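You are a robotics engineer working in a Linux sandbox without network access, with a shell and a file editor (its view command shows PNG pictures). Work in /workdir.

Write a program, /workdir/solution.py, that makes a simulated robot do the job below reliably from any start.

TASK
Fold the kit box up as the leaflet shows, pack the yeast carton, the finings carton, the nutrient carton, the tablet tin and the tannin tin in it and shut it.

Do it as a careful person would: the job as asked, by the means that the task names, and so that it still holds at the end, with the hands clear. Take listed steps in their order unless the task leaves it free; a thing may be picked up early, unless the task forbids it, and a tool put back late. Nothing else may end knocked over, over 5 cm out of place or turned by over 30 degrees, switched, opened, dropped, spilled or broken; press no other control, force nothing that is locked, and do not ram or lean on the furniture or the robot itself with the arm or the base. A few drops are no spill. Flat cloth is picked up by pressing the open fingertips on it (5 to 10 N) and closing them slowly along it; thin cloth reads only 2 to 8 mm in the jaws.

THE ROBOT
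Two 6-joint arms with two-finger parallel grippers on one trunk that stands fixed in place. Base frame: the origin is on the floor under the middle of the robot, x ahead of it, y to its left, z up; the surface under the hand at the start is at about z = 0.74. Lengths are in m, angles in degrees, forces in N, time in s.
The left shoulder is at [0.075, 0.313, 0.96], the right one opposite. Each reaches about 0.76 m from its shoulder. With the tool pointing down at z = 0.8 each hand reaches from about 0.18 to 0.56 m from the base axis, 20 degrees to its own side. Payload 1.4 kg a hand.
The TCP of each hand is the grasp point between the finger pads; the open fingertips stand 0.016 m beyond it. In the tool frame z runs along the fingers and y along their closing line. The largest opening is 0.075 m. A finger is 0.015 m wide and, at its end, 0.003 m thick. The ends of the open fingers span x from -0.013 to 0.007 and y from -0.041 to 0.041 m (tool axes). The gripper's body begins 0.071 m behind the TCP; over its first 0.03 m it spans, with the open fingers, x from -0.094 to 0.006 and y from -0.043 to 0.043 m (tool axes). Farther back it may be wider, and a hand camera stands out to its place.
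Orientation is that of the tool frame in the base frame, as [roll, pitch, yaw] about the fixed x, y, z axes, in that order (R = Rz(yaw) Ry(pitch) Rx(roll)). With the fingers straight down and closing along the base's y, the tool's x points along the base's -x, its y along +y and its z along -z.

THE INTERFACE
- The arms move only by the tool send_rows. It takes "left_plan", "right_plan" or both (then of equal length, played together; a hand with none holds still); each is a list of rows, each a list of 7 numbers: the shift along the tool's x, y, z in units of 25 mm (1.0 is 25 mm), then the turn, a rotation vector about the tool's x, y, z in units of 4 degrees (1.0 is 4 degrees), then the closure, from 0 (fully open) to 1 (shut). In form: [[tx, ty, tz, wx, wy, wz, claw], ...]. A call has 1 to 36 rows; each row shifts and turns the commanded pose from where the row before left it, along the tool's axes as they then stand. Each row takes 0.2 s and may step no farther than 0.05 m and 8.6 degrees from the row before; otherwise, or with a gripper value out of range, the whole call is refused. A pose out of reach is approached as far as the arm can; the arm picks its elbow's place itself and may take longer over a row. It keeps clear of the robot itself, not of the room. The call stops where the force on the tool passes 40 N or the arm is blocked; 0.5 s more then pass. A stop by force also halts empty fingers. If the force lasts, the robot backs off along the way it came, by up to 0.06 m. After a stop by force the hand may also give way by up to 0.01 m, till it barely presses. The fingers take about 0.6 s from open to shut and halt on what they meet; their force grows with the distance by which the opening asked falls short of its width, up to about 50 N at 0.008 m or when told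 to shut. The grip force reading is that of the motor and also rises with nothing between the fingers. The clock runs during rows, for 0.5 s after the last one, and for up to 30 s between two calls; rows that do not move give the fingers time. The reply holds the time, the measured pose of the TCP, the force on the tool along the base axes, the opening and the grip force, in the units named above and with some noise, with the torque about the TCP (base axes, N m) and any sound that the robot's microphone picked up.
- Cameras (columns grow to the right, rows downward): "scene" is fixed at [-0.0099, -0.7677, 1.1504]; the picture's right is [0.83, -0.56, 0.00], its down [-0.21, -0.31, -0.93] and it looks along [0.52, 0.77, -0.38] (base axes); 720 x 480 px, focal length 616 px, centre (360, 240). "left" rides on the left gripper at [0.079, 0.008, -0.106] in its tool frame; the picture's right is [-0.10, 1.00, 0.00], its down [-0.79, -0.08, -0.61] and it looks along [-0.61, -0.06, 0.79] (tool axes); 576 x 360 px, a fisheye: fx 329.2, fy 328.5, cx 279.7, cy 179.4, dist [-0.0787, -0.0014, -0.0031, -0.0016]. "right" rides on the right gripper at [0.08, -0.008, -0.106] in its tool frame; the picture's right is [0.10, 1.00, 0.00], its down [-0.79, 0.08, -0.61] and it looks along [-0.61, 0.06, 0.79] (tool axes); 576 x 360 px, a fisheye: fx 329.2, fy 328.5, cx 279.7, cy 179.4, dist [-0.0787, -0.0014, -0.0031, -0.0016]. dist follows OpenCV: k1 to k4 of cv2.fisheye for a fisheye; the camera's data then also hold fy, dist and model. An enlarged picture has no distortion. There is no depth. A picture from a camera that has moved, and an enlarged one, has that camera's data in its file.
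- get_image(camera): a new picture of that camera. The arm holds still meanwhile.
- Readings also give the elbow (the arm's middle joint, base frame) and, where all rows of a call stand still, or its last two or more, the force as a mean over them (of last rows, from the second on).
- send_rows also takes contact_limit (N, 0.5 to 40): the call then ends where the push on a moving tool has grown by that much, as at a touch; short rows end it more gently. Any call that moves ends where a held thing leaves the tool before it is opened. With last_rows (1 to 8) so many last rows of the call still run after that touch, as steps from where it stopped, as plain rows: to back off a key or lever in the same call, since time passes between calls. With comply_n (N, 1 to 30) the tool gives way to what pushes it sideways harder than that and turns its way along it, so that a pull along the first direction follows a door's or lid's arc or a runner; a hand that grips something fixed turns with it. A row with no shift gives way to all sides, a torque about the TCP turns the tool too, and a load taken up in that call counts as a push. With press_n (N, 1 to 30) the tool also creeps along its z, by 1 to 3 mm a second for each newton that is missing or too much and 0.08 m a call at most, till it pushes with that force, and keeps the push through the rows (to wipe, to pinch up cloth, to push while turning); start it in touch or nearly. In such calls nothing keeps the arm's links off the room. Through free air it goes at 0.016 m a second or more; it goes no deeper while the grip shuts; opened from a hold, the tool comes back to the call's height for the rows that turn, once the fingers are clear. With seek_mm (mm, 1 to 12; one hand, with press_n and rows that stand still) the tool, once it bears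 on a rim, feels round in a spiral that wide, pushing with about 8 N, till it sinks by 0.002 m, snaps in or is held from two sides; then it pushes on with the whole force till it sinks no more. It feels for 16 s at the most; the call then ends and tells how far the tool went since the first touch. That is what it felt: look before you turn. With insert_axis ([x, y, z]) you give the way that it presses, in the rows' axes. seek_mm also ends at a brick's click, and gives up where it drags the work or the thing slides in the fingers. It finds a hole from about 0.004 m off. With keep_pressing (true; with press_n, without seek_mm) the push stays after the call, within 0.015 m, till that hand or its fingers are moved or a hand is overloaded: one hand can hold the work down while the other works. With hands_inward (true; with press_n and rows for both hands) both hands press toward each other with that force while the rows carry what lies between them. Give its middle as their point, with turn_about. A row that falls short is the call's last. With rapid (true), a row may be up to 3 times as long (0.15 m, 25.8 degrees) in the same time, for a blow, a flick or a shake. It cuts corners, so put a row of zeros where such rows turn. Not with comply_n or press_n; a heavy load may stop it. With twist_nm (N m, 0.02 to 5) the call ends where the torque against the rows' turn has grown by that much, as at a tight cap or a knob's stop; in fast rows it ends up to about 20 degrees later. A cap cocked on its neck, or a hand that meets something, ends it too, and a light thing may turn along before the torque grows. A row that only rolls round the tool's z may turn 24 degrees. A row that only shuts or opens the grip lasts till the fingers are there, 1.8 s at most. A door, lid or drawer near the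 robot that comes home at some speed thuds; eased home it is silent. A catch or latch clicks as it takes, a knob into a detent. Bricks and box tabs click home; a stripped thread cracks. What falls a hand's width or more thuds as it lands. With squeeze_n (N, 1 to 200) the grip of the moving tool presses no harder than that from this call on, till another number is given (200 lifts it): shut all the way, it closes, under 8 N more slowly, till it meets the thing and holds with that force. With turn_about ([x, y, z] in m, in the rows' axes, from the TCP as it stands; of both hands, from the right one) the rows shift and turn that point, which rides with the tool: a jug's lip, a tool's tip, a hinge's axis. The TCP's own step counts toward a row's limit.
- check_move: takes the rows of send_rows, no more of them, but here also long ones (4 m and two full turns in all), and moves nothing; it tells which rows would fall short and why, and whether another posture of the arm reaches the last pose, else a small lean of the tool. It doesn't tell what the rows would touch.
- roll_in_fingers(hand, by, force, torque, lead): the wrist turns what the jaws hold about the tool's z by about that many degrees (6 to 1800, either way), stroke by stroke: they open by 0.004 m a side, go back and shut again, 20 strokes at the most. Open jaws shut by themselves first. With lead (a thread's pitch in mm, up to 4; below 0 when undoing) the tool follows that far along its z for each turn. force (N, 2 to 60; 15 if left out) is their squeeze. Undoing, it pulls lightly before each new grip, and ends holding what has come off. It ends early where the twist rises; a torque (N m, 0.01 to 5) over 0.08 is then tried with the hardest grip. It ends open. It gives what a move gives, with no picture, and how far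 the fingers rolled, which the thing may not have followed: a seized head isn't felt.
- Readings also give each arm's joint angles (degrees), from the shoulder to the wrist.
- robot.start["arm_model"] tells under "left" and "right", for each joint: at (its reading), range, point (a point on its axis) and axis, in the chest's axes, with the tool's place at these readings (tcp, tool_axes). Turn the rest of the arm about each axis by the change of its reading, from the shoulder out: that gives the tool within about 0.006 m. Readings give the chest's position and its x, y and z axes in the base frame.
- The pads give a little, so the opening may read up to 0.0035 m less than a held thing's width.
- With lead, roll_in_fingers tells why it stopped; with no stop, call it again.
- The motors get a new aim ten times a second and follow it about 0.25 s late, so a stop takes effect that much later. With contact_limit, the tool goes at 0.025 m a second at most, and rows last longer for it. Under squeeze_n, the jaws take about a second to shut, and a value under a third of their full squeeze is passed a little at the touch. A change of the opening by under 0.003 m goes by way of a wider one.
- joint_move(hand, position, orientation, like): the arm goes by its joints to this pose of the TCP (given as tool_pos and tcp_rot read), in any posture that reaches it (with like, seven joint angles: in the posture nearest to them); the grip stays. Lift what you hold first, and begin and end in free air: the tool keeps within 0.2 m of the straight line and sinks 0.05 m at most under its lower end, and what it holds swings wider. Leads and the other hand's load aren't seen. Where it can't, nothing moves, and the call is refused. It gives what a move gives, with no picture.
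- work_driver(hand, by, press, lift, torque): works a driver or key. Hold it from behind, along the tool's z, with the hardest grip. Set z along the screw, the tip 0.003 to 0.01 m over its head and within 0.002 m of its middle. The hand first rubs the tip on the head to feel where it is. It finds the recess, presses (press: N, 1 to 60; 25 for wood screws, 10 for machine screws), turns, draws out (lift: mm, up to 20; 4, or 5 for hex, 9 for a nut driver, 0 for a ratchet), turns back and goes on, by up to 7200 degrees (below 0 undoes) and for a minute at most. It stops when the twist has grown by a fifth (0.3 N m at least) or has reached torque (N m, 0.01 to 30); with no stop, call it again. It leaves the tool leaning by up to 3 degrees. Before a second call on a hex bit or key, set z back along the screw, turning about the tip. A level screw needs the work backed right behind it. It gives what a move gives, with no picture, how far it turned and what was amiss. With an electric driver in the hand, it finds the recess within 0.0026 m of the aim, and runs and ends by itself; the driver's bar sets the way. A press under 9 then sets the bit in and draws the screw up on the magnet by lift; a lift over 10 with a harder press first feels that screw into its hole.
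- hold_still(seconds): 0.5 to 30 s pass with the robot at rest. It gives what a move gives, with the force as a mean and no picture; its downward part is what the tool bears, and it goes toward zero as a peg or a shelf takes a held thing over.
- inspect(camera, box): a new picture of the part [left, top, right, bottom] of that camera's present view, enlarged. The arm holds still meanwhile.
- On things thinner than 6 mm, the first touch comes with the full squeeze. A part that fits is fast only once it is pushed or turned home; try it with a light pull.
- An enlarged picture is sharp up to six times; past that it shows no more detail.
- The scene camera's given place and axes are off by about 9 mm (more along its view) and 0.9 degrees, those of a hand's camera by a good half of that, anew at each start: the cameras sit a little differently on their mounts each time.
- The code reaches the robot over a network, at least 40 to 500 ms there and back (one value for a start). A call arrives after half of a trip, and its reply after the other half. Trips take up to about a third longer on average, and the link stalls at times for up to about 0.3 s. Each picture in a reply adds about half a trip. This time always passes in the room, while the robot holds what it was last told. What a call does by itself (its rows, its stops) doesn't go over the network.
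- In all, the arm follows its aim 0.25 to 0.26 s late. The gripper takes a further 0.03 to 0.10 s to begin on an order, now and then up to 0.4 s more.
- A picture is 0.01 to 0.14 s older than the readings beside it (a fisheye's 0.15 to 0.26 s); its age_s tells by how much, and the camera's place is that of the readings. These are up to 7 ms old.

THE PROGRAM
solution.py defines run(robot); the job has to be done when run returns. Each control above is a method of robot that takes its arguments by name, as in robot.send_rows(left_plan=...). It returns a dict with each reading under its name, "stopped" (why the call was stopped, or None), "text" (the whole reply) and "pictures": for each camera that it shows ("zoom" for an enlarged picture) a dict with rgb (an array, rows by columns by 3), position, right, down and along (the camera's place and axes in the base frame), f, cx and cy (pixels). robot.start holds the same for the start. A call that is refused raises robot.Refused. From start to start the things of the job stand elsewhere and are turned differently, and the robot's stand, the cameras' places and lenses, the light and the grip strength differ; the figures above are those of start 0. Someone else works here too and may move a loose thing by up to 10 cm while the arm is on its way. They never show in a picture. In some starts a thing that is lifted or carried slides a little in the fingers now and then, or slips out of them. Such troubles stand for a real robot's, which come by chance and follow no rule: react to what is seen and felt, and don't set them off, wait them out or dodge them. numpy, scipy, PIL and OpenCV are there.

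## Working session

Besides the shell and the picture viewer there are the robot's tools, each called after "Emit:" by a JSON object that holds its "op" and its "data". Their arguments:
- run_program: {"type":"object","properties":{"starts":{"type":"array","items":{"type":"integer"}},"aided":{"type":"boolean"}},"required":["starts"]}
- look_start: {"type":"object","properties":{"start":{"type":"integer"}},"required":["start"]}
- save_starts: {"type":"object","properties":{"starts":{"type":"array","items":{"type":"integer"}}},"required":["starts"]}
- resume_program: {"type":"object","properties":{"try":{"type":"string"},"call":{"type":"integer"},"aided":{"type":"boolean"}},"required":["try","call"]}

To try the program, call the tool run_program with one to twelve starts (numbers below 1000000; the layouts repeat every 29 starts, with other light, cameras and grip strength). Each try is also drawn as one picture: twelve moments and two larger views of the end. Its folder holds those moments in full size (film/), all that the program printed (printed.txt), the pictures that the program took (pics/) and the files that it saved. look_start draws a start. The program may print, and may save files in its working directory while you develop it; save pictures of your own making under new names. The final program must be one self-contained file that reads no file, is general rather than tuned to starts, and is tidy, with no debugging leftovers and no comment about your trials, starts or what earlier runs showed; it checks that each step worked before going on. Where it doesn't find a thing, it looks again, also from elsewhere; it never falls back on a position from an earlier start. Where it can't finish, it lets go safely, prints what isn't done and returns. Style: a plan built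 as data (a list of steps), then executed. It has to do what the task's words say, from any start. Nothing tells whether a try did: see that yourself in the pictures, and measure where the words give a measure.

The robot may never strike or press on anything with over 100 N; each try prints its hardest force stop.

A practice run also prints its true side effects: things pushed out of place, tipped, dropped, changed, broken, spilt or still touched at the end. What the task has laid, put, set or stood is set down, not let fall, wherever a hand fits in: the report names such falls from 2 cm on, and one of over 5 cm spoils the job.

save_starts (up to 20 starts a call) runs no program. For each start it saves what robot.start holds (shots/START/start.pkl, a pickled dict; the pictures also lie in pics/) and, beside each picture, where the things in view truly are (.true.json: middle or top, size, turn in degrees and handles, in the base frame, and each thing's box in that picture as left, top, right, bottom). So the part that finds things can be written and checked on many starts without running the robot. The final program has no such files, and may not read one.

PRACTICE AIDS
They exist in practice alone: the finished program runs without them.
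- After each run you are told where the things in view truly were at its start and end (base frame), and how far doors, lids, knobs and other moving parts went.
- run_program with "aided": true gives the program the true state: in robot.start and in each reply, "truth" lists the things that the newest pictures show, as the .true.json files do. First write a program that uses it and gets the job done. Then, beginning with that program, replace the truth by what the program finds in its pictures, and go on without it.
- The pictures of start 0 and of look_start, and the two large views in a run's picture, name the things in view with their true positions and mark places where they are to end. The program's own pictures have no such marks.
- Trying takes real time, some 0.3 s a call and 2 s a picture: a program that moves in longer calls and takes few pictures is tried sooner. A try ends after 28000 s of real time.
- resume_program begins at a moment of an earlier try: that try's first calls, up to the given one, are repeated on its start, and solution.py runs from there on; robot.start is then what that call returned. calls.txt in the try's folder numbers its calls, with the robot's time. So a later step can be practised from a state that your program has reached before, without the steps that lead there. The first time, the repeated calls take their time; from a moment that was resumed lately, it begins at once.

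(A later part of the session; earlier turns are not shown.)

```bash
cd /workdir/dev; sed -n 800,1108p steps.py; cat plan.py
```

```text
                continue
            arm, front = self.push_up(work, rest, goal)
            for _ in range(2):
                if self.steer(arm, front, goal) < goal - 5:
                    self.mover.follow(arm, [front.raising(goal, rest)] * 2)
            front.push = 0.0
            self.mover.follow(arm, [front.raising(angle, 70) for angle in np.linspace(goal, 58, 10)] + front.nearing(55)[1::-1])
            self.let_up(self.other(arm))
            self.park(self.other(arm))
            self.locate(arm, {'top': 64 - self.box.angles['inner'], 'inner': self.box.angles['inner']})
        return self.folded('top') > least - 8

    def roll_front(self):
        """Raise the front wall, roll its inner wall in and lock the tabs."""
        angles = self.box.angles

        def works():
            return self.front_options(-END_Y, max(angles['front'], 25), lambda front: [front.rolling(front.STEEP), front.rolling(30), front.rolling(2, 0.015)])
        for attempt in range(7):
            if 'front' in self.box.fixed or attempt > 2 and not self.fold_flap('front', 15):
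                break
            work = self.hold_for([(0, y) for y in (-0.015, 0.005, 0.025)], HOLDS, works, *[self.pulling_options()] * int(angles['front'] < 15))
            if not work:
                continue
            if angles['front'] < 15:
                self.pull_front()
            if angles['front'] < 15:
                self.let_up(self.other(work.arm))
                continue
            arm, front = work.arm, work.how['front']
            if angles['front'] > 78 and self.folded('top') > 155:
                self.travel(arm, front.astride(0.018, 0.04, 0.075))
                self.mover.line(arm, front.astride(0.018, 0.04, 0.02), 0.01)
                locked = self.lock_front(arm, front)
            else:
                self.mover.clicks = 0
                self.push_up(work, angles['front'], 80)
                locked = self.straddle(arm, front) and self.lock_front(arm, front)
            height = front.height(arm)
            self.mover.follow(arm, [front.astride(0.012, opening, height) for opening in [arm.opening + 0.004] * 3 + [0.034] * 3])
            self.let_up(self.other(arm))
            self.mover.line(arm, front.astride(0.012, 0.034, 0.09), free=True)
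            self.park(self.other(arm))
            if locked:
                self.box.fixed |= {'front', 'top', 'front ear+', 'front ear-'}
            self.locate(arm, ROLLED if locked else {'front': 48, 'top': 55, 'inner': 50})
        return 'front' in self.box.fixed

    def straddle(self, arm, front):
        """Roll the inner wall in, till the hand stands astride the doubled wall."""
        mover = self.mover

        def move(way):
            steps = between(mover.here(arm), way, 0.005, 4)
            mover.follow(arm, [Way(step.tool, opening, way.force) for step, opening in
                               zip(steps + steps[-1:], [arm.asked] + [step.opening for step in steps])], squeeze_n=45)
        for lean in (front.STEEP, 48, 38, 28, 17, 6):
            for _ in range(2):
                move(front.rolling(lean))
                if self.steer(arm, front, front.upright(lean)) < front.upright(lean) + 5:
                    break
        for _ in range(3):
            for press in (0, 3, 6):
                move(front.rolling(5, front.radius - 0.02, press))
                self.steer(arm, front, front.upright(5))
                if front.height(arm) < 0.026:
                    return True
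            for opening in (0.03, 0.026, 0.022, 0.018):
                self.squeeze(arm, front.way((0.002, front.height(arm)), 2, opening, (front.push / 3, -10)), 45)
                if front.height(arm) < 0.026:
                    return True
            front.push /= 2
            mover.follow(arm, [front.way((0.008, front.height(arm) + 0.003), 5, opening) for opening in (0.018, 0.018, 0.03, 0.036)])
        return False

    def lock_front(self, arm, front):
        """One hand, astride the rolled wall, squeezes it till its tabs stand over the slots; the other presses them home."""
        mover, other = self.mover, self.other(arm)

        def astride(opening, ask, height=None, press=0.0, lean=0.0):
            return front.astride(opening, ask, height or front.height(arm), press, lean)
        mover.follow(arm, [astride(0.02, arm.asked)], rest=2)
        for lean in (0, 4, -4):
            mover.line(arm, astride(0.018, 0.026, 0.008), 0.005, rest=2)
            self.squeeze(arm, astride(0.01, 0.0, press=-3, lean=lean), 200)
            if arm.opening < 0.0098:
                break
        shut, slack = arm.opening, 0.0002
        if not 0.006 < shut < 0.013:
            return False
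        for reach in (0.0, 0.006, -0.005):
            for _ in range(3):
                mover.follow(arm, [astride(0.01, shut + slack)], rest=5)
                if arm.opening < shut + 0.001 and arm.grip < 18:
                    break
                slack += 0.0004 if arm.grip >= 18 else -0.0004
                self.squeeze(arm, astride(0.01, 0.0), 200)
            if mover.clicks >= 2:
                break
            self.let_up(other)
            self.press_ridge(other, front, reach)
            if mover.clicks >= 2:
                break
            self.squeeze(arm, astride(0.01, 0.0), 200)
        return mover.clicks >= 2

    def ridge_options(self, arm, alongs, behind, reach=0.0):
        """Ways to lay a finger across the rolled wall's top, from behind it (1) or from before it (-1)."""
        options = []
        for along, swing, (lean, camera) in itertools.product(alongs, (0, 20, -20), ((55, 90), (55, -90), (46, 90), (46, -90), (36, 0))):
            slant = turn(UP, swing + 90 - 90 * behind) @ turn([-1, 0, 0], lean)
            tool = hand(np.zeros(3), slant @ -UP, slant @ turn(UP, camera) @ [0, -1, 0])
            edges = finger_edges(tool, 0.0)
            onward = behind * edges[:, 1]
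            lowest = edges[np.argmax(onward - 2 * edges[:, 2] - (onward > onward[edges[:, 2].argmin()] + 0.013 + reach))]
            way = Way(self.box.frame() @ pose(position=[along, 0.005 - END_Y + 0.001 * behind, 0.0545] - lowest) @ tool, 0.0)
            options.append(Option(arm, [lifted(way, 0.015), way], self.box, ('front', 'top', 'inner', 'front ear+', 'front ear-'),
                                  abs(swing) / 1000 + (lean == 46) * 0.03))
        return options

    def press_ridge(self, arm, front, reach):
        """Press the rolled wall's top down till both tabs have clicked."""
        mover, beside = self.mover, self.cloud(self.other(arm))
        ridge = max(self.ridge_options(arm, front.camera_side * np.array([0.06, 0.074]), 1, reach),
                    key=lambda o: min(o.rate(self.room)[0], self.room.apart(self.room.postures(arm, o.ways)[1], beside) + 0.1 - o.cost))
        above, way = ridge.ways
        self.robot.say('ridge', ridge.rate(self.room), self.room.apart(self.room.postures(arm, ridge.ways)[1], beside), ridge.cost)
        onward = self.box.frame()[:3, :3] @ [0, -1, 0]
        behind = Way(pose(position=-0.04 * onward + 0.01 * UP) @ above.tool, 0.0)
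        mover.line(arm, lifted(behind, 0.015), free=True)
        mover.line(arm, above, 0.012, free=True)
        mover.trim(arm, 0.002)
        mover.follow(arm, [lifted(way, 0.009), lifted(way, 0.004)] + [Way(way.tool, 0.0, [0, 0, -3])] * 2)
        for press in (9, 15, 22):
            if mover.clicks < 2 and arm.tool()[2, 3] > way.tool[2, 3] - 0.012:
                mover.follow(arm, [Way(way.tool, 0.0, (press - less) * (0.25 * onward - UP)) for less in (3, 0)], rest=3)
        mover.follow(arm, [Way(way.tool, 0.0, -5 * UP), way, above])

    # ---- the lid
    def floor_holds(self):
        return [hold for hold in self.hold_options([(0, y) for y in (0.0, 0.02, 0.035)]) if self.own_side(hold.arm) < 0]

    def pushing_options(self, marks):
        options = []
        for arm, camera, swing in itertools.product(self.arms, (60, -60, 90, -90, 120, -120), (0, -20, 20, -40, 40)):
            if self.own_side(arm) > 0:
                lid = Lid(self.box, camera, swing)
                ways = lid.nearing(*marks(lid)[0][:3]) + [lid.way(*mark) for mark in marks(lid)]
                option = Option(arm, ways, self.box, ('back', 'lid', 'flap', 'wing+', 'wing-', 'back ear+', 'back ear-', 'side+', 'side-'),
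                                abs(swing) / 1000 + abs(abs(camera) - 90) / 1000, lid=lid, marks=marks)
                option.keep_off([Slab(self.box.frame(), [-1, -1, -1], [1, 1, 0])])
                options.append(option)
        return options

    def push_lid(self, option):
        arm, lid = option.arm, option.how['lid']
        self.robot.say('push', option.rate(self.room), option.cost, lid.camera, lid.swing)
        self.travel(arm, option.ways[0])
        marks = option.how['marks'](lid)
        for way in lid.nearing(*marks[0][:3])[1:]:
            self.mover.line(arm, way, 0.012, free=True)
        for pair in zip(marks, marks[1:]):
            self.mover.follow(arm, lid.path(*pair))
        return marks[-1]

    def raise_back(self):
        """One hand holds the floor down, the other gets under the lid and pushes the back wall upright."""
        angles, hold = self.box.angles, None
        for _ in range(7):
            if angles['back'] > 32:
                break
            flat = self.lid_angle() < 8
            marks = Lid.prising if flat else Lid.raising
            if hold is None:
                self.arrange([self.floor_holds(), self.pushing_options(marks)])
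                hold = self.best(self.floor_holds())
                if not self.hold_down(hold, 20):
                    hold = None
                    continue
            work = self.best(self.pushing_options(marks))
            arm, lid = work.arm, work.how['lid']
            back = [(18, 12, lid.FOOT, 0)] if flat else [(65, 10, 0.09, 0), (46, 3, lid.FAR, 0)]
            self.mover.follow(arm, lid.path(self.push_lid(work), *back))
            for way in lid.nearing(*back[-1][:3])[::-1]:
                self.mover.line(arm, way, free=True)
            self.locate(arm, {'back': 14 if flat else 42, 'lid': 5})
        if hold:
            self.let_up(hold.arm)
        return angles['back'] > 32

    def ridge_holds(self):
        arm = self.left if self.own_side(self.left) < 0 else self.right
        holds = self.ridge_options(arm, (0.0, -0.03, 0.03), -1)
        for hold in holds:
            hold.keep_off([Slab(self.box.panel('flap', back=90, lid=55), [-WING_X, FLAP_Y, 0], [WING_X, FLAP_END, CARD])])
        return holds

    def tuck_options(self):
        options = []
        for arm, along, side in itertools.product(self.arms, (0.0, -0.02, 0.02), (1, -1)):
            if self.own_side(arm) < 0:
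                tuck = Tuck(self.box, along, side)
                options.append(Option(arm, [lifted(tuck.way(0, 0.02), 0.04), tuck.way(0.4), tuck.way(1), tuck.seated(0.02)], self.box,
                                      HINGES, abs(along), tuck=tuck))
        return options

    def lower_lid(self):
        """One hand holds the front wall down while the other pushes the lid over, till its wings are inside the box."""
        self.arrange([self.ridge_holds(), self.pushing_options(Lid.shutting), self.tuck_options()])
        hold, work = self.best(self.ridge_holds()), self.best(self.pushing_options(Lid.shutting))
        self.robot.say('shut', hold.rate(self.room), work.rate(self.room))
        if not self.hold_down(hold, 16):
            return None
        arm, lid = work.arm, work.how['lid']
        back, angle, radius, push = self.push_lid(work)
        for _ in range(4):
            short = angle - lid.measure(arm)
            self.robot.say('  short', short, push)
            if short < 3:
                break
            push += min(0.2 * short, 2.0)
            self.mover.follow(arm, [lid.way(back, angle, radius, push)], rest=2)
        if short > 5:
            self.let_up(hold.arm)
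            return None
        self.mover.follow(arm, [lid.way(90, angle, radius, 5.5)], rest=2)
        self.let_up(hold.arm)
        self.locate(hold.arm, {'back': 90, 'lid': 60, 'flap': self.box.angles['flap']})
        return lid

    def tuck_flap(self, lid):
        """One hand keeps the lid down while the other leads the flap in behind the front wall."""
        mover, work = self.mover, self.best(self.tuck_options())
        arm, tuck, other = work.arm, work.how['tuck'], self.other(work.arm)
        self.robot.say('tuck', work.rate(self.room), tuck.along, tuck.camera_side)
        tuck.take()
        self.travel(arm, lifted(tuck.way(0, 0.02), 0.04))
        mover.line(arm, tuck.way(0, 0.012), 0.012, free=True)
        mover.trim(arm, 0.002)
        mover.line(arm, tuck.way(0), 0.004)

        def both(ways, shares, pushes):
            holds = [lid.way(90, max(58, tuck.lid(share) - 2), lid.NEAR, 5, push) for share, push in zip(shares, pushes)]
            mover.send({hand: hand.aims(rows + rows[-1:]) for hand, rows in ((arm, ways), (other, holds))})

        def carry(shares):
            both([tuck.way(share) for share in shares], shares, [tuck.stage(share)[2].real for share in shares])
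            short = tuck.measure(arm)[0] - tuck.stage(shares[-1])[0]
            self.robot.say('   share', shares[-1], 'short', short * 1000, 'elev', tuck.measure(arm)[1], tuck.stage(shares[-1])[1], tuck.more)
            tuck.more = np.clip(tuck.more + 250 * short, -4, 5)
            return short
        marks = (0, 0.2, 0.4, 0.56, 0.68)
        for a, b in zip(marks, marks[1:]):
            short = carry(np.linspace(a, b, 6)[1:])
        for _ in range(3):
            if short > 0.003:
                short = carry([marks[-1]] * 2)
        carry(np.linspace(marks[-1], 1, 7)[1:])
        ways = between(tuck.way(1), tuck.seated(0.02), 0.002)
        both(ways, [1] * len(ways), np.linspace(tuck.stage(1)[2].real, 0, len(ways) + 1)[1:])
        mover.follow(other, [lid.way(90, 78, radius, off=off) for radius, off in ((lid.NEAR, 0.003), (lid.NEAR, 0.012), (0.07, 0.02), (lid.TOP, 0.015))])
        mover.follow(other, [lid.way(90, angle, lid.TOP, push) for angle, push in ((76, 0), (78, 1), (80, 3), (81, 5))], rest=2)
        steps = ((0.017, 2, 82, 5), (0.013, 3, 83, 5), (0.008, 3, 84, 5), (0.002, 3, 84, 6), (-0.005, 2, 85, 6), (-0.015, 0, 85, 6), (-0.04, 0, 85, 6))
        mover.send({arm: arm.aims([tuck.seated(depth, pull) for depth, pull, _, _ in steps + steps[-1:]]),
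                    other: other.aims([lid.way(90, angle, lid.TOP, push) for _, _, angle, push in steps + steps[-1:]])})
        mover.follow(other, [lid.way(90, angle, lid.TOP, push) for angle, push in ((87, 8), (89, 11), (90, 14))], rest=3)
        mover.follow(other, [lid.way(90, 90, lid.TOP, push) for push in (9, 4, 0)])
        self.let_up(other)

    def press_lid(self):
        """Press the tucked lid home, near its front edge; returns the arm that did it."""
        def options():
            top = apply(self.box.panel('lid'), [0, FLAP_Y - 0.025, 0])
            return [Option(arm, [lifted(way, 0.02), way], self.box, PANELS, lean / 1000)
                    for arm, lean, yaw, side in itertools.product(self.arms, (0, 20, 35), range(0, 360, 45), (1, -1))
                    for slant in [turn(UP, yaw) @ turn([1, 0, 0], lean)] for way in [Way(hand(top, slant @ -UP, slant @ [side, 0, 0]), 0.0)]]
        option = self.best(options())
        arm, (above, way) = option.arm, option.ways
        self.park(self.other(arm))
        self.travel(arm, above)
        down = Way(lifted(way, self.box.table + WALL + CARD - apply(way.tool, [0, 0, TIP])[2]).tool, 0.0, -6 * UP)
        self.mover.follow(arm, between(above, down, 0.005) + [Way(down.tool, 0.0, -press * UP) for press in (10, 14)], rest=3)
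        self.mover.follow(arm, [down])
        self.let_up(arm)
        return arm

    def lid_angle(self):
        return self.box.angles['back'] + self.box.angles['lid']

    def shut_lid(self):
        """Lower the lid, tuck its flap in and press it home."""
        box, pressed = self.box, False
        pusher = self.left if self.own_side(self.left) > 0 else self.right
        for _ in range(9):
            if self.lid_angle() > 176 and pressed:
                return True
            pressed = self.lid_angle() > 160
            if pressed:
                self.locate(self.press_lid(), SHUT)
                continue
            lid = self.lower_lid()
            if lid:
                self.tuck_flap(lid)
            else:
                self.let_up(pusher)
            box.angles.update(back=60, lid=60, flap=90 if lid else box.angles['flap'])
            self.park(pusher)
            self.locate(self.other(pusher), SHUT if lid else {'back': 50, 'lid': 30})
        return False


# ---------------------------------------------------------------- the job
TABLE = 0.74
LOOKOUTS = ((0.33, -0.2), (0.3, -0.36), (0.33, -0.04), (0.42, -0.28), (0.42, -0.1))


def find_blank(job):
    """Look down on the table from one place after another, till the flat blank is recognised."""
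    arm, views = job.right, [(picture, read_camera(picture)) for picture in job.robot.start['pictures'].values()]
    job.park(job.left)
    for x, y in LOOKOUTS:
        tool = hand([x, y, TABLE + 0.26], [-0.35, 0, -1], [-1, 0, 0])
        job.mover.swing(arm, arm.solve(tool, seed_for(arm, tool))[0], FULL_OPENING)
        views.append((job.robot.get_image(camera=arm.side)['pictures'][arm.side], arm.camera()))
        matches = []
        for place in blank_candidates(views, TABLE):
            seen = match_flat(views[-1][0], inv(job.box.frame(place)) @ views[-1][1], 0.036)[1]
            matches.append((0 if seen is None else seen[3].sum(), tuple(place)))
        job.robot.say('blank', [(round(w), np.round(p, 2)) for w, p in matches])
        if max(matches)[0] > 30:
            job.box.place = np.array(max(matches)[1])
            return True
    return False


def survey_table(job):
    """Calibrate both arms on the flat blank, and map what stands round it."""
    survey, views = Survey(job.mover, job.box), []
    for arm in job.arms:
        job.park(job.other(arm))
        for q in survey.poses(arm, 12):
            job.mover.swing(arm, q, FULL_OPENING)
            survey.look(arm)
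        if survey.review(arm) < 5:
            return False
        job.robot.say('scatter', survey.scatter() * 1000)
    for arm in job.arms:
        own = [(picture, arm.camera(state)) for state, picture in survey.pictures[arm]]
        arm.card, views = np.median(card_colour(own, job.box), 0), views + own
    scan_room(job.room, views, job.box)
    job.park(job.left)
    return True


def make_plan(job):
    """The steps: what is done, the function that does it and tells whether it worked, and its arguments."""
    packer = Packer(job)
    return [('fold both side walls up', job.fold_sides, 66),
            *[('turn an ear in', job.turn_ear, ear, 62) for ear in ('front ear+', 'front ear-', 'back ear-', 'back ear+')],
            ('lift the inner wall off the table', job.fold_flap, 'top', 13),
            ("crease the front wall's top", job.crease_top, 56),
            ('roll the front wall over and lock its tabs', job.roll_front),
            *[('press a back ear home', job.turn_ear, ear, 82) for ear in ('back ear-', 'back ear+')],
            *[("fold a lid's wing in", job.fold_flap, wing, 88) for wing in ('wing+', 'wing-')],
            ('fold the tuck flap in', job.fold_flap, 'flap', 50),
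            ('raise the back wall and the lid', job.raise_back),
            *[('pack the ' + name, packer.pack, name) for name in GOODS],
            ('see that all is in the box', packer.check),
            ('shut the lid', job.shut_lid)]
```

```bash
cd /workdir/dev; cat arms.py room.py; cat dbg.py exp30.py; python3 ears.py 074
```

```text
# ---------------------------------------------------------------- arms
TIP = 0.016            # the fingertips' ends lie this far beyond the TCP
FULL_OPENING = 0.075
MOST_LEAD = 0.115      # an aim farther than this from the hand counts as a blocked arm
FLEX = np.radians([0.02, 0.055, 0.03, 0.25, 0.2, 0.0])      # what the joints give, unseen by the motors, for each N m
LINK_MASS = (0.0, 1.2, 0.9, 0.45, 0.4, 0.8)


def read_pose(reply, side):
    rotation = Rotation.from_euler('xyz', reply[side + '_tcp_rot'], degrees=True).as_matrix()
    return pose(rotation, reply[side + '_tool_pos'])


def read_camera(picture):
    axes = np.array([picture['right'], picture['down'], picture['along']], float).T
    return pose(Rotation.from_matrix(axes).as_matrix(), picture['position'])


def hand(tip, along, camera_side):
    """Tool pose with the fingertips' middle at tip, fingers pointing along, camera toward camera_side."""
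    z = unit(along)
    x = unit(np.asarray(camera_side, float) - z * np.dot(camera_side, z))
    return pose(np.array([x, np.cross(z, x), z]).T, np.asarray(tip, float) - TIP * z)


class Way:
    """One row's goal: true tool pose, opening, and the force (base axes) to bear with at a point of the tool."""

    def __init__(self, tool, opening, force=(0, 0, 0), at=(0, 0, TIP)):
        self.tool, self.opening, self.force, self.at = tool, opening, np.array(force, float), np.array(at, float)


class Arm:
    """One arm with its errors: motor readings, joint friction and the camera's seat."""

    def __init__(self, side, start):
        self.side = side
        self.chain = Chain(start['arm_model'][side], pose(np.array(start['chest axes']).T, start['chest position']))
        self.read = self.chain.zero.copy()
        self.aim = self.read.copy()
        self.lean = np.zeros(6)          # the way each joint last moved
        self.friction = np.radians([[0.4, 1.25, 0.75, 1.1, 1.0, 0.75], [0.45, 1.3, 1.4, 1.0, 0.85, 0.85]])
        self.softness = 1 / np.array([80.0, 80.0, 80.0, 10.0, 10.0, 10.0])
        self.bearing = np.zeros(6)       # how far the aim lies beyond the goal, to bear on something
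        self.errors = np.zeros(24)       # joint offsets, sag, play, camera shift, camera turn
        self.seat = inv(read_pose(start, side)) @ read_camera(start['pictures'][side])
        self.lens = {key: value for key, value in start['pictures'][side].items() if key != 'rgb'}
        self.card = None                 # the card's log colour in the hand's camera
        self.take(start)
        self.goal = self.read.copy()
        self.asked = self.opening

    def take(self, reply):
        if self.side + '_tool_pos' not in reply:
            return
        seed = np.radians(reply[self.side + '_joint angles'])[self.chain.used]
        self.read = self.chain.solve(read_pose(reply, self.side), seed, -0.1)[0]
        self.opening, self.grip = reply[self.side + '_opening'], reply[self.side + '_finger_force']
        self.force = np.array(reply.get(self.side + '_mean force', reply[self.side + '_ft_force']))

    def gravity(self, q):
        tool, points, axes = self.chain.frames(q)
        centres = [points[1], (points[1] + points[2]) / 2, (points[2] + points[3]) / 2, points[4], points[5],
                   apply(tool, [-0.04, 0, -0.09])]
        levers = np.array(centres)[None] - points[:, None]
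        moments = np.cross(levers, [0, 0, -9.81]) * (np.triu(np.ones((6, 6))) * LINK_MASS)[..., None]
        return np.einsum('jk,jk->j', axes, moments.sum(1))

    def state(self):
        return self.read.copy(), self.gravity(self.read) - (0, 6.5, 4.8, 0, 0, 0), self.lean.copy()

    @staticmethod
    def correction(state, errors):
        _, load, lean = state
        return errors[:6] + errors[6:12] * load + errors[12:18] * lean

    def mount(self, errors=None):
        errors = self.errors if errors is None else errors
        return pose(self.seat[:3, :3] @ rot(errors[21:24]), self.seat[:3, 3] + errors[18:21])

    def joints(self, state=None, errors=None):
        if state is None:
            return self.joints(self.state()) - self.flex()
        return state[0] + self.correction(state, self.errors if errors is None else errors)

    def flex(self):
        return FLEX * (self.aim - self.read - self.drag()) / self.softness

    def tool(self, state=None, errors=None):
        return self.chain.forward(self.joints(state, errors))

    def camera(self, state=None, errors=None):
        return self.tool(state, errors) @ self.mount(errors)

    def goal_joints(self):
        return self.joints((self.goal, *self.state()[1:]))

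    def solve(self, tool, seed=None, margin=0.03):
        """True joint angles for a true tool pose, and how far they miss it."""
        offset = self.errors[:6]
        chain = self.chain
        low, high = chain.low, chain.high
        chain.low, chain.high = low + offset, high + offset
        out = chain.solve(tool, self.joints() if seed is None else seed, margin)
        chain.low, chain.high = low, high
        return out

    def drag(self):
        return np.where(self.lean > 0, self.friction[0], self.friction[1]) * self.lean

    def aims(self, ways):
        """Motor aims that take the true tool along the ways, friction and contact force allowed for."""
        q, out = self.goal_joints(), []
        for way in ways:
            q, _ = self.solve(way.tool, q)
            load = self.gravity(q) - (0, 6.5, 4.8, 0, 0, 0)
            step = q - self.correction((q, load, self.lean), self.errors) - self.goal
            self.lean = np.clip(self.lean + step / np.radians(0.12), -1, 1)
            self.goal = q - self.correction((q, load, self.lean), self.errors)
            tool, jac = self.chain.jacobian(q)
            torque = jac.T @ np.r_[way.force, np.cross(tool[:3, :3] @ way.at, way.force)]
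            self.bearing = (self.softness + FLEX) * torque
            self.bearing *= min(1.0, MOST_LEAD / (np.linalg.norm(jac[:3] @ (self.bearing + self.drag())) + 1e-9))
            out.append((self.goal + self.drag() + self.bearing, way.opening))
        return out

    def rebase(self, way):
        """Take this way as the present goal; the joints rest, so their friction is as it was."""
        lean = self.lean
        self.aims([way])
        self.lean = lean

    def row(self, aim, opening):
        step = inv(self.chain.forward(self.aim)) @ self.chain.forward(aim)
        self.aim, self.asked = aim, opening
        closure = float(np.clip(1 - opening / FULL_OPENING, 0, 1))
        return [*map(float, step[:3, 3] / 0.025), *map(float, np.degrees(rotvec(step[:3, :3])) / 4), closure]

    def learn_friction(self, moved):
        """After a move in free air: how far each joint that moved stayed behind its aim."""
        for j in np.flatnonzero((np.abs(moved) > np.radians(0.3)) & (moved * self.lean > 0) & (np.abs(self.lean) > 0.99)):
            lag = np.clip((self.aim[j] - self.read[j]) * self.lean[j], 0, np.radians(2.6))
            self.friction[int(self.lean[j] < 0), j] += 0.7 * (lag - self.friction[int(self.lean[j] < 0), j])


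def between(a, b, step=0.02, angle=5.0):
    """Ways from a (left out) to b."""
    distance, turned = gap(a.tool, b.tool)
    count = max(1, int(np.ceil(max(distance / step, turned / angle, abs(a.opening - b.opening) / 0.02))))
    shift = pose(position=(0, 0, TIP))
    return [Way(blend(a.tool @ shift, b.tool @ shift, s) @ inv(shift), a.opening + (b.opening - a.opening) * s,
                a.force + (b.force - a.force) * s, a.at + (b.at - a.at) * s)
            for s in np.arange(1, count + 1) / count]


class Mover:
    """Sends rows to the robot and keeps the arms' state."""

    def __init__(self, robot):
        self.robot = robot
        self.arms = {side: Arm(side, robot.start) for side in ('left', 'right')}
        self.clicks = 0

    @staticmethod
    def short_steps(steps):
        """Split steps, each {arm: (motor aim, opening)}, so that no row is too long."""
        out, last, waiting = [], {arm: arm.aim for arm in steps[0]}, steps[::-1]
        while waiting:
            step = waiting.pop()
            gaps = [gap(arm.chain.forward(last[arm]), arm.chain.forward(aim)) for arm, (aim, _) in step.items()]
            parts = int(np.ceil(np.max(np.array(gaps) / (0.044, 7.8))))
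            if parts > 1:
                waiting += [{arm: (last[arm] + (aim - last[arm]) * share, opening) for arm, (aim, opening) in step.items()}
                            for share in np.arange(parts, 0, -1) / parts]
            else:
                out.append(step)
                last = {arm: aim for arm, (aim, _) in step.items()}
        return out

    def send(self, aims, **options):
        """aims: {arm: [(motor aim, opening)]}.  Returns why the robot stopped, or None.

        Card that yields to the jaws is reported as a lost hold, so the rows go on after such a stop.
        """
        count = max(len(v) for v in aims.values())
        steps = self.short_steps([{arm: v[min(k, len(v) - 1)] for arm, v in aims.items()} for k in range(count)])
        idle = {arm: (arm.aim, arm.asked) for arm in self.arms.values() if arm not in aims}
        lapses = 0
        while steps:
            reply = self.robot.send_rows(**{arm.side + '_plan': [arm.row(*step[arm]) for step in steps[:36]] for arm in steps[0]}, **options)
            self.clicks += sum(line.count('click') for line in reply['text'].split('\n') if line.startswith('heard'))
            for arm in self.arms.values():
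                arm.take(reply)
            trouble = reply['stopped'] or ('out of reach' if 'out of reach' in reply['text'] else None)
            if not trouble:
                steps = steps[36:]
            elif 'left the tool' in trouble and lapses < 4:
                row, lapses = int(re.search(r'row (\d+)', trouble + ' row 1').group(1)), lapses + 1
                for arm in self.arms.values():
                    arm.aim = arm.read.copy()
                steps = self.short_steps([{**idle, **step} for step in steps[row - 1:] + steps[-1:]])
            else:
                for arm in self.arms.values() if 'now the measured one' in trouble else aims:
                    self.reseat(arm, reply)
                return trouble
        return None

    def reseat(self, arm, reply):
        """After a move was cut short, make the arm's present pose its aim again."""
        side = arm.side
        arm.aim, arm.goal = arm.read.copy(), arm.read.copy()
        arm.lean, arm.bearing = np.zeros((2, 6))
        if 'commanded pose is now the measured one' in (reply['stopped'] or ''):
            return
        try:
            arm.take(self.robot.joint_move(hand=side, position=reply[side + '_tool_pos'],
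                                           orientation=reply[side + '_tcp_rot'], like=reply[side + '_joint angles']))
        except self.robot.Refused as refusal:
            print('refused', refusal)

    def follow(self, arm, ways, rest=1, free=False, **options):
        before, aims = arm.read.copy(), arm.aims(ways)
        stopped = self.send({arm: aims + aims[-1:] * rest}, **options)
        if free and not stopped:
            arm.learn_friction(arm.read - before)
        return stopped

    def here(self, arm):
        return Way(arm.chain.forward(arm.goal_joints()), arm.asked)

    def line(self, arm, way, step=0.02, angle=5.0, **options):
        return self.follow(arm, between(self.here(arm), way, step, angle), **options)

    def swing(self, arm, q, opening):
        """Free move by the joints to true joint angles q."""
        start = arm.goal_joints()
        distance, turned = gap(arm.chain.forward(start), arm.chain.forward(q))
        count = int(max(np.abs(q - start).max() / np.radians(6), distance / 0.03, turned / 7)) + 1
        shares = np.r_[np.arange(1, count) / count, 1 - 0.35 / count, 1.0]
        return self.follow(arm, [Way(arm.chain.forward(start + (q - start) * s), opening) for s in shares], free=True)

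    def trim(self, arm, within=0.001, rounds=2):
        """Nudge the joints that rest off their goal, till the fingertips are where they were sent."""
        for _ in range(rounds):
            miss, before = arm.goal - arm.read, arm.read.copy()
            _, jac = arm.chain.jacobian(arm.read)
            if np.linalg.norm(jac[:3] @ miss) < within and np.abs(miss).max() < np.radians(0.7):
                return
            off = np.abs(miss) * np.maximum(np.linalg.norm(jac[:3], axis=0), 0.08) > within / 2
            onward = off & (miss * arm.lean > 0) & (np.abs(arm.lean) > 0.99)
            arm.lean = np.where(off, np.sign(miss), arm.lean)
            aim = np.where(onward, arm.aim + miss, np.where(off, arm.goal + 0.9 * arm.drag(), arm.aim))
            self.send({arm: [(aim, arm.asked)] * 2})
            arm.learn_friction((arm.read - before) * off * 3)


# ---------------------------------------------------------------- room to move
# A finger from its end on: place along the tool's z, its back along x, its thickness
FINGER = np.array([(0.016, -0.007, 0.003), (0.0, -0.018, 0.008), (-0.015, -0.028, 0.012), (-0.03, -0.04, 0.016),
                   (-0.045, -0.06, 0.02), (-0.052, -0.094, 0.02), (-0.065, -0.094, 0.023)])


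def make_hand(spacing):
    """Points on the hand (tool frame), and the way each goes as the jaws open."""
    def row(a, b):
        return np.linspace(a, b, 2 + int(np.abs(np.subtract(a, b)).max() / spacing))
    rows = np.unique(np.vstack([row(a, b) for a, b in zip(FINGER, FINGER[1:])]).round(6), axis=0)
    finger = np.array([(x, y, z) for z, back, thick in rows for x in row(back, 0.007) for y in (0.0, thick)])
    body = list(itertools.product(row(-0.094, 0.006), row(-0.043, 0.043), (-0.071, -0.101)))
    body += itertools.product(row(0.025, 0.098), (-0.02, 0.02), (-0.09, -0.125))
    body += [(-0.044 + 0.034 * np.cos(a), 0.034 * np.sin(a), z) for a in np.arange(6) * np.pi / 3 for z in (-0.13, -0.165)]
    return (np.vstack([finger, finger * [1, -1, 1], body]),
            np.outer([0.5] * len(finger) + [-0.5] * len(finger) + [0.0] * len(body), [0, 1, 0]))


HAND, HAND_OPENS = make_hand(0.036)
SKIN, SKIN_OPENS = make_hand(0.012)
LINKS = np.array([[1 - s, s, 0, 0] for s in (0.5, 0.75)] + [[0, 1 - s, s, 0] for s in np.linspace(0, 1, 6)]
                 + [[0, 0, 0.5, 0.5], [0, 0, 0, 1]])
BOARD = np.array([[-0.3, -0.455, 0.825], [0.155, 0.455, 0.882]])      # the robot's own shoulder board
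CELL = 0.005
GRID = np.stack(np.meshgrid(np.arange(0.0, 0.9, CELL), np.arange(-0.8, 0.7, CELL), indexing='ij'), -1)
GIRTH = np.r_[np.zeros(len(HAND)), np.full(len(LINKS), 0.038)]


def hand_points(tool, opening):
    return apply(tool, HAND + HAND_OPENS * opening)


def skin_points(ways):
    return np.vstack([apply(way.tool, SKIN + SKIN_OPENS * way.opening) for way in ways])


def finger_edges(tool, opening):
    """Points close together along the fingers' outer edges."""
    rows = np.vstack([np.linspace(a, b, 8, endpoint=False) for a, b in zip(FINGER[:4], FINGER[1:])])
< truncated lines 299-407 >
... trace(self,n,kw,r):
        f=sys._getframe(2); names=[]
        while f and len(names)<2:
            if f.f_code.co_name not in ('send','follow','line','g','<lambda>','<listcomp>','swing'): names.append(f.f_code.co_name)
            f=f.f_back
        t=f"{self.n} {names[0][:9]}"
        if n not in ('send_rows',): t+=' '+n
        if self.mover and self.box and self.truth and 'gauge' in self.extra:
            b=self.truebox(); T=self.extra['gauge']@pose(rot([0,0,b[2]]),[b[0],b[1],self.box.table])
            for s,a in self.mover.arms.items():
                if s+'_plan' in kw:
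                    a.take(r); tl=inv(T)@a.tool(); p=apply(tl,[0,0,TIP])*1000; g=apply(inv(T)@self.mover.here(a).tool,[0,0,TIP])*1000; F=a.force@T[:3,:3]
                    t+=f" {s[0].upper()}({p[0]:.0f},{p[1]:.0f},{p[2]:.0f}) m({p[0]-g[0]:.0f},{p[1]-g[1]:.0f},{p[2]-g[2]:.0f}) z({np.degrees(np.arcsin(tl[0,2])):.0f},{np.degrees(np.arcsin(tl[1,2])):.0f}) F({F[0]:.0f},{F[1]:.0f},{F[2]:.0f}) o{a.opening*1000:.1f} g{r[s+'_finger_force']:.0f}"
        if self.truth:
            now=self.true(); old=self.shown
            for k in list(now)+[k for k in old if k not in now]:
                v=now.get(k,0); o=old.get(k,0)
                if (k=='box' and (o==0 or np.abs(np.array(v)-o).max()>1.1)) or (k!='box' and abs(v-o)>1.4):
                    t+=' '+k.replace('front ear','fe').replace('back ear','be')+'='+(f'{v:.0f}' if k!='box' else ','.join(f'{c:.0f}' for c in v)); old[k]=v
            self.shown=old
        for l in r.get('text','').split('\n'):
            if any(w in l for w in ('sound','hear','click','thud')): t+=' ['+l[:60]+']'
        if r.get('stopped'): t+=' STOP '+r['stopped'][11:50]
        open('trace.txt','a').write(t+'\n')
    def say(self,*a):
        t=' '.join(f'{x:.2f}' if isinstance(x,float) else np.array2string(x,precision=2) if isinstance(x,np.ndarray) else str(x) for x in a).replace("'",''); open('trace.txt','a').write('# '+t+'\n')
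    def true(self):
        o={}
        for t in self.truth:
            if t['name']=='kit box': o['box']=(*[round(c*1000) for c in t['centre']],t['yaw'],t['tilt'])
            elif t['name'][8:] in SHORT and abs(t['now'])>0.25: o[SHORT[t['name'][8:]]]=round(t['now'],1)
        return o
    def save(self):
        pickle.dump(self.items,open('log.pkl','wb')); pickle.dump(self.locates,open('locates.pkl','wb'))
    def checkpoint(self,name,quiet=False,**extra):
        self.extra.update(extra)
        d=dict(arms={s:{k:v for k,v in a.__dict__.items() if k!='chain'} for s,a in self.mover.arms.items()},box=dict(self.box.__dict__),n=self.n,truth=self.truth,extra={**getattr(self,'extra',{}),**extra},start={k:v for k,v in self.items[0][2].items()})
        if self.job and self.job.room.table: r=self.job.room; d['room']=dict(table=r.table,edge=r.edge,things={k:(v.frame,v.low,v.high) for k,v in r.things.items()})
        pickle.dump(d,open(f'ck_{name}.pkl','wb'))
        if not quiet: print('CHECKPOINT',name,'call',self.n)
    def restore(self):
        d=pickle.loads(zlib.decompress(base64.b64decode(STATE))); self.items[0]=('start',{},d['start'],{})
        self.start=d['start']; mv=Mover(self); self.mover=mv; self.n=d['n']
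        for s,a in mv.arms.items(): a.__dict__.update(d['arms'][s])
        self.box=Box(0,0,0,0); self.box.__dict__.update(d['box']); self.extra=d['extra']; box=self.box
        self.truth=list({t['name']:t for t in d['start'].get('truth',[])+d.get('truth',[])+self.truth}.values())
        self.roomstate=d.get('room')
        return mv,self.box
    def zoom(self,centre,half=0.09):
        p=self.items[0][2]['pictures']['scene']; c=apply(inv(read_camera(p)),centre); u,v=project(p,c); h=p['f']*half/c[2]
        return self.inspect(camera='scene',box=[int(max(0,u-1.5*h)),int(max(0,v-h)),int(min(720,u+1.5*h)),int(min(480,v+h))])
    def usetruth(self):
        for t in self.truth:
            if t['name'][8:] in SHORT: self.box.angles[SHORT[t['name'][8:]]]=t['now']
    def rep(self,tag,side='right'):
        a=self.mover.arms[side]; t=apply(inv(self.box.frame())@a.tool(),[0,0,TIP]); g=apply(inv(self.box.frame())@self.mover.here(a).tool,[0,0,TIP])
        print(self.n,tag,'tip',t*1000,'miss',(t-g)*1000,'F',a.force@self.box.frame()[:3,:3],'o',round(a.opening*1000,1),self.last.get(side+'_finger_force'),str(self.true()).replace("'",''),[l for l in self.last.get('text','').split('\n') if 'sound' in l or 'hear' in l or 'click' in l] or '')
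    def ang(self,name):
        return [t['now'] for t in self.truth if SHORT.get(t['name'][8:])==name][0] if any(SHORT.get(t['name'][8:])==name for t in self.truth) else 0.0
    def truebox(self):
        t=[t for t in self.truth if t['name']=='kit box'][0]; return np.array([*t['centre'][:2],np.radians(t['yaw'])])
    def sync(self):
        """box pose and angles from the truth, in the calibrated frame"""
        t=self.truebox(); T=pose(rot([0,0,t[2]]),[t[0],t[1],self.box.table])
        if 'gauge' not in self.extra: self.extra['gauge']=self.box.frame()@inv(T)
        T=self.extra['gauge']@T; self.box.place=np.array([T[0,3],T[1,3],np.arctan2(T[1,0],T[0,0])]); self.usetruth()
        return self.box.frame()

class Aided(Job):
    """the tracker, watched by the truth (if there is any)"""
    def sight(self, arm, hinges, earlier):
        s=Job.sight(self,arm,hinges,earlier); r=self.robot
        self.rec['views'].append(dict(n=r.n,pic=r.npics,side=arm.side,camera=s.camera,lens=arm.lens,card=arm.card,blockers=self.cloud(self.other(arm))[0],opening=arm.opening)); return s
    def locate(self, arm, expected={}):
        r=self.robot; box=self.box; rec=self.rec=dict(before=(box.place.copy(),dict(box.angles)),expected=dict(expected),fixed=set(box.fixed),table=box.table,views=[],caller=sys._getframe(1).f_code.co_name)
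        if r.r.__class__.__name__=='Mock': box.angles.update(expected); self.sight(arm,list(expected),[]); return
        Job.locate(self,arm,expected); mine=rec['fit']=(box.place.copy(),dict(box.angles))
        if r.truth:
            r.sync(); rec['true']=(box.place.copy(),dict(box.angles),r.true()['box'][-1]); dp=mine[0]-box.place; dp[2]=(dp[2]+np.pi)%(2*np.pi)-np.pi
            da={h:mine[1][h]-box.angles[h] for h in HINGES}; da['top']+=da.pop('inner'); da={h:round(v) for h,v in da.items() if abs(v)>4 and h not in box.fixed}
            gross=np.hypot(*dp[:2])>.012 or abs(dp[2])>.08 or any(abs(v)>20 for v in da.values())
            r.say('GROSS' if gross else 'err',np.round(dp*[1000,1000,57.3]).astype(int),da or '')
            if gross: print('GROSS',r.n,rec['caller'],np.round(dp*[1000,1000,57.3]),da)
            else: box.place=mine[0].copy(); box.angles.update(mine[1])
        else: r.say('box',np.round(box.place*[1000,1000,57.3]).astype(int),{h:round(v) for h,v in box.angles.items() if abs(v)>3})
        r.locates.append(rec); r.checkpoint(str(r.n),quiet=True)
    def true_room(self, edge=None):
        from scipy.ndimage import distance_transform_edt
        T={t['name']:t for t in self.robot.truth}; G=self.robot.extra['gauge']; P=np.dstack([GRID,np.full(GRID.shape[:2],.74)])
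        free=GRID[...,0]>edge; self.room.edge=edge; self.room.table=self.box.table
        goods=[t for n,t in T.items() if 'carton' in n or ' tin' in n]; yaw=np.radians(goods[0]['yaw']); R=rot([0,0,yaw]); C=np.array([t['centre'] for t in goods])@R; c=(C.min(0)+C.max(0))/2@R.T
        self.room.things['tray']=Slab(G@pose(R,[c[0],c[1],.74]),[-.1,-.115,0],[.1,.115,.028])
        if 'kit box leaflet' in T:
            l=T['kit box leaflet']; F=G@pose(rot([0,0,np.radians(l['yaw']+90)]),[*l['centre'][:2],.74])
            self.room.things['leaflet foot']=Slab(F,[-.1,-.23,0],[.1,.23,.01]); self.room.things['leaflet']=Slab(F@pose(turn([0,1,0],35),[-.095,0,0]),[0,-.23,0],[.01,.23,.32])
        for s in self.room.things.values(): free&=s.distance(P)>0.001
        self.room.free=distance_transform_edt(free)*CELL
def run(robot):
    import traceback
    robot=Log(robot); mock=robot.r.__class__.__name__=='Mock'; out=[]
    try:
        if FROM is None:
            mv=Mover(robot); box=Box(.4,-.2,0,TABLE); robot.mover,robot.box=mv,box; job=robot.job=JOB(robot,mv,box)
            ok=find_blank(job); print('blank',ok,robot.n,box.place[:2]*1000,round(np.degrees(box.place[2])),robot.true().get('box'))
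            if not ok or not survey_table(job): print('NO SURVEY'); return
            if robot.truth: robot.sync()
            r=job.room; print('room',robot.n,'edge',round(r.edge,3),[(np.round(r.things[n].frame[:2,3],2),round(np.degrees(rotvec(r.things[n].frame[:3,:3])[2]))) for n in ('tray','leaflet foot')])
            robot.checkpoint('cal',quiet=True)
        else:
            mv,box=robot.restore(); job=robot.job=JOB(robot,mv,box)
            if robot.roomstate: d=robot.roomstate; job.room.table,job.room.edge=d['table'],d['edge']; job.room.things={k:Slab(*v) for k,v in d['things'].items()}; job.room.map()
            else: job.true_room(.19)
            if robot.truth and JOB is Aided: robot.sync()
        for k,(what,do,*args) in list(enumerate(make_plan(job)))[FROM or 0:UNTIL]:
            robot.say('STEP',k,what,*args); ok=do(*args); out.append(f'{k}:{robot.n}'); robot.say(robot.true())
            if not ok and not mock: print('FAILED',k,what,args,robot.true()); break
            robot.checkpoint(f's{k}',quiet=True)
        for arm in job.arms: job.park(arm)
    except Exception: print(traceback.format_exc()[-900:])
    finally:
        print(*out); print('real',round(time.time()-robot.t0),'cpu',round(time.process_time()),'clock',robot.last.get('clock')); robot.save()
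74 4  fe+ l own 1,0,55,-20    0.15 r20,0,1@55       0.11 @440,-154,-179 mv0 0>141>74 S73>66>66 
74 4  fe- r X   1,0,90,20     0.03 l32,30,1@-171    -0.01 @419,-208,-169 mv93 -1>40>17 S81>77>77 
74 4  fe- r X   1,0,55,20     0.01 l32,30,1@-171    -0.04 @440,-232,-163 mv80 17>46>17 S77>72>72 !
74 4  fe- r X   1,25,90,20    0.03 l32,30,1@-171    -0.01 @423,-246,-168 mv109 17>46>17 S72>72>78 
74 4  fe- r X   1,0,90,20     0.01 l32,30,1@-171    -0.05 @439,-239,-162 mv111 17>44>18 S78>76>76 
74 4  fe- r X   1,25,55,20    0.01 l32,30,1@-171    -0.06 @427,-242,-171 mv76 18>42>18 S76>74>74 !
74 5  fe+ r X   -1,0,90,20    0.15 l32,-20,-1@-169  -0.00 @422,-287,-173 mv12 0>0>0 S68>7>29 
74 5  fe+ r X   -1,0,90,0     0.11 l45,0,-1@-55     -0.51 @434,-286,-171 mv0 0>0>0 S29>29>29 
74 5  fe+ r X   -1,0,55,0     0.10 l45,0,-1@-55     -0.54 @434,-286,-171 mv157 0>0>0 S29>29>32 
74 5  fe+ l own -1,25,55,-20  0.15 r20,0,1@0        -0.22 @499,-143,-180 mv6 0>48>48 S32>23>43 
74 5  fe+ r X   -1,25,90,0    0.12 l45,0,-1@-55     -0.23 @503,-147,179 mv0 48>48>48 S43>43>43 
74 8  fe+ l own 1,0,55,-20    0.15 r20,0,1@55       0.11 @373,-248,176 mv0 0>140>74 S75>69>69 
74 8  fe- r X   1,0,90,20     0.03 l32,30,1@-171    -0.01 @373,-248,176 mv56 -1>36>36 S79>79>81 
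74 8  fe- r X   1,25,90,20    0.02 l32,30,1@-171    -0.03 @383,-232,175 mv0 36>140>74 S81>78>78 
74 8  be- r own 1,0,90,0      0.15 l20,30,-1@-49    0.10 @383,-232,175 mv0 -1>144>76 S78>77>77 
74 8  be+ r own -1,0,90,0     0.15 l32,30,-1@-49    0.09 @383,-232,175 mv0 0>129>67 S69>66>73 
4 11 fe+ r X   -1,0,90,20    0.14 l32,-20,-1@-169  -0.00 @430,-286,-171 mv23 0>94>50 S65>65>68 
4 11 fe+ r X   -1,25,90,20   0.13 l32,-20,-1@-169  -0.00 @410,-266,-165 mv0 50>143>73 S65>61>61 
4 11 fe- r X   1,0,90,20     0.03 l32,30,1@-171    -0.01 @410,-266,-165 mv58 -1>94>94 S78>78>94 !
4 11 be- r own 1,0,55,0      0.12 l20,30,-1@-49    0.11 @406,-230,-162 mv2 -1>148>77 S94>78>78 
4 11 be+ r own -1,0,90,0     0.15 l32,30,-1@-49    0.10 @405,-228,-162 mv0 0>133>72 S61>61>64 
4 14 fe+ l own 1,0,55,-20    0.15 r20,-20,1@29     0.11 @423,-227,-166 mv15 -1>0>-0 S75>56>68 
4 14 fe+ l own 1,0,90,-20    0.13 r20,-20,1@29     0.11 @433,-238,-167 mv0 -0>146>76 S68>64>64 
4 14 fe- r X   1,0,90,20     0.04 l32,30,1@-171 FAIL -0.01 @433,-238,-167 mv2 -1>0>-1 S77>77>77 
4 14 fe- r X   1,0,90,20     0.04 l32,30,-1@-159   -0.01 @434,-240,-168 mv2 -1>130>68 S77>73>73 
4 14 be- r own 1,0,90,0      0.15 l32,30,-1@-49    0.09 @413,-211,-167 mv0 -1>143>75 S73>68>68 
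4 14 be+ r own -1,0,90,0     0.15 l32,30,-1@-49    0.10 @413,-211,-167 mv2 -1>126>65 S66>37>51 
4 16 fe+ l own 1,0,55,-0     0.15 r32,0,1@55       0.14 @391,-172,176 mv0 0>131>67 S75>75>75 
4 16 fe- r X   1,0,90,20     0.03 l32,30,1@-171    -0.01 @397,-203,-165 mv47 -1>94>49 S79>77>77 
4 16 fe- r X   1,25,90,20    0.06 l32,30,1@-171    -0.01 @420,-206,-166 mv0 49>136>69 S77>75>75 
4 16 be- r own 1,0,90,0      0.15 l32,30,-1@-49    0.09 @420,-206,-166 mv0 -1>148>76 S75>69>69 
4 16 be+ r own -1,0,90,0     0.15 l32,30,-1@-49    0.09 @420,-206,-166 mv0 0>128>66 S69>69>74 
4 17 fe+ r X   -1,0,90,20    0.15 l45,0,-1@-165    -0.00 @454,-236,178 mv0 0>135>70 S66>55>64 
4 17 fe- r X   1,0,90,20     0.03 l32,30,1@-171    -0.01 @409,-265,-172 mv80 -1>35>16 S79>78>78 !
4 17 fe- r X   1,0,55,20     0.01 l32,30,1@-171    -0.05 @435,-263,-174 mv36 16>41>23 S78>78>82 !
4 17 fe- r X   1,25,90,20    0.04 l32,30,1@-171    -0.01 @412,-234,-162 mv58 23>86>43 S82>81>81 !
4 17 fe- r X   1,0,90,20     0.04 l32,30,1@-171    -0.02 @412,-233,-169 mv0 43>138>72 S81>78>79 
4 17 be- r own 1,0,90,0      0.15 l20,30,-1@-49    0.09 @412,-233,-169 mv0 -1>149>79 S79>77>77 
4 17 be+ r own -1,0,90,0     0.15 l32,30,-1@-49    0.10 @412,-233,-169 mv21 0>10>3 S60>17>52 
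4 17 be+ r own -1,0,90,20    0.15 l32,30,-1@-49    0.09 @444,-214,180 mv13 3>66>48 S49>31>35 
4 17 be+ r own -1,25,90,20   0.15 l32,30,-1@-49    0.11 @456,-208,-177 mv0 48>72>61 S35>32>32 
4 18 fe+ l own 1,0,55,-0     0.15 r20,-20,1@59     0.14 @381,-178,169 mv0 0>137>69 S70>70>70 
4 18 fe- r X   1,0,90,20     0.04 l45,0,1@-110     -0.09 @338,-242,-171 mv87 -1>57>23 S79>79>79 
4 18 fe- r X   1,25,90,20    0.04 l32,30,1@-171    -0.01 @372,-261,-175 mv102 23>48>20 S79>77>77 
4 18 fe- r X   1,0,55,20     0.02 l45,0,-1@-165 FAIL -0.04 @333,-280,-175 mv0 20>20>20 S76>76>76 
4 18 fe- r X   1,0,55,20     0.03 l32,30,1@-171 FAIL -0.11 @333,-280,-175 mv0 20>20>20 S76>76>76 
4 18 fe- r X   1,0,55,20     0.02 l45,0,-1@-165 FAIL -0.10 @333,-280,-175 mv0 20>20>20 S76>76>76 
4 19 fe+ r X   -1,0,90,20    0.15 l45,0,-1@-165    -0.00 @428,-304,-164 mv0 0>126>65 S73>66>66 
4 19 fe- r X   1,0,90,20     0.03 l32,30,1@-171    -0.01 @428,-304,-164 mv34 -1>94>44 S79>77>77 
4 19 fe- r X   1,25,90,20    0.05 l32,30,1@-171    -0.01 @410,-243,-162 mv0 44>133>70 S77>73>73 
4 19 be- r own 1,0,90,0      0.15 l32,30,-1@-49    0.09 @410,-243,-162 mv0 -1>142>74 S73>68>68 
4 19 be+ r own -1,0,90,0     0.15 l32,30,-1@-49    0.11 @410,-243,-162 mv0 0>132>68 S65>65>71 
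4 20 fe+ l own -1,0,90,-0    0.15 r32,0,1@55       0.16 @408,-61,160 mv0 0>133>69 S76>74>74 
4 20 fe- l own 1,0,90,-0     0.14 r20,30,1@49      0.15 @381,-49,-170 mv0 -1>128>67 S79>78>78 
4 20 be- r own 1,0,55,20     0.15 l20,30,1@-31     0.11 @381,-49,-170 mv0 -1>133>69 S78>75>75 
4 20 be+ r own -1,0,55,20    0.15 l20,-20,-1@-29   0.11 @381,-49,-170 mv0 0>129>67 S72>72>74 
```

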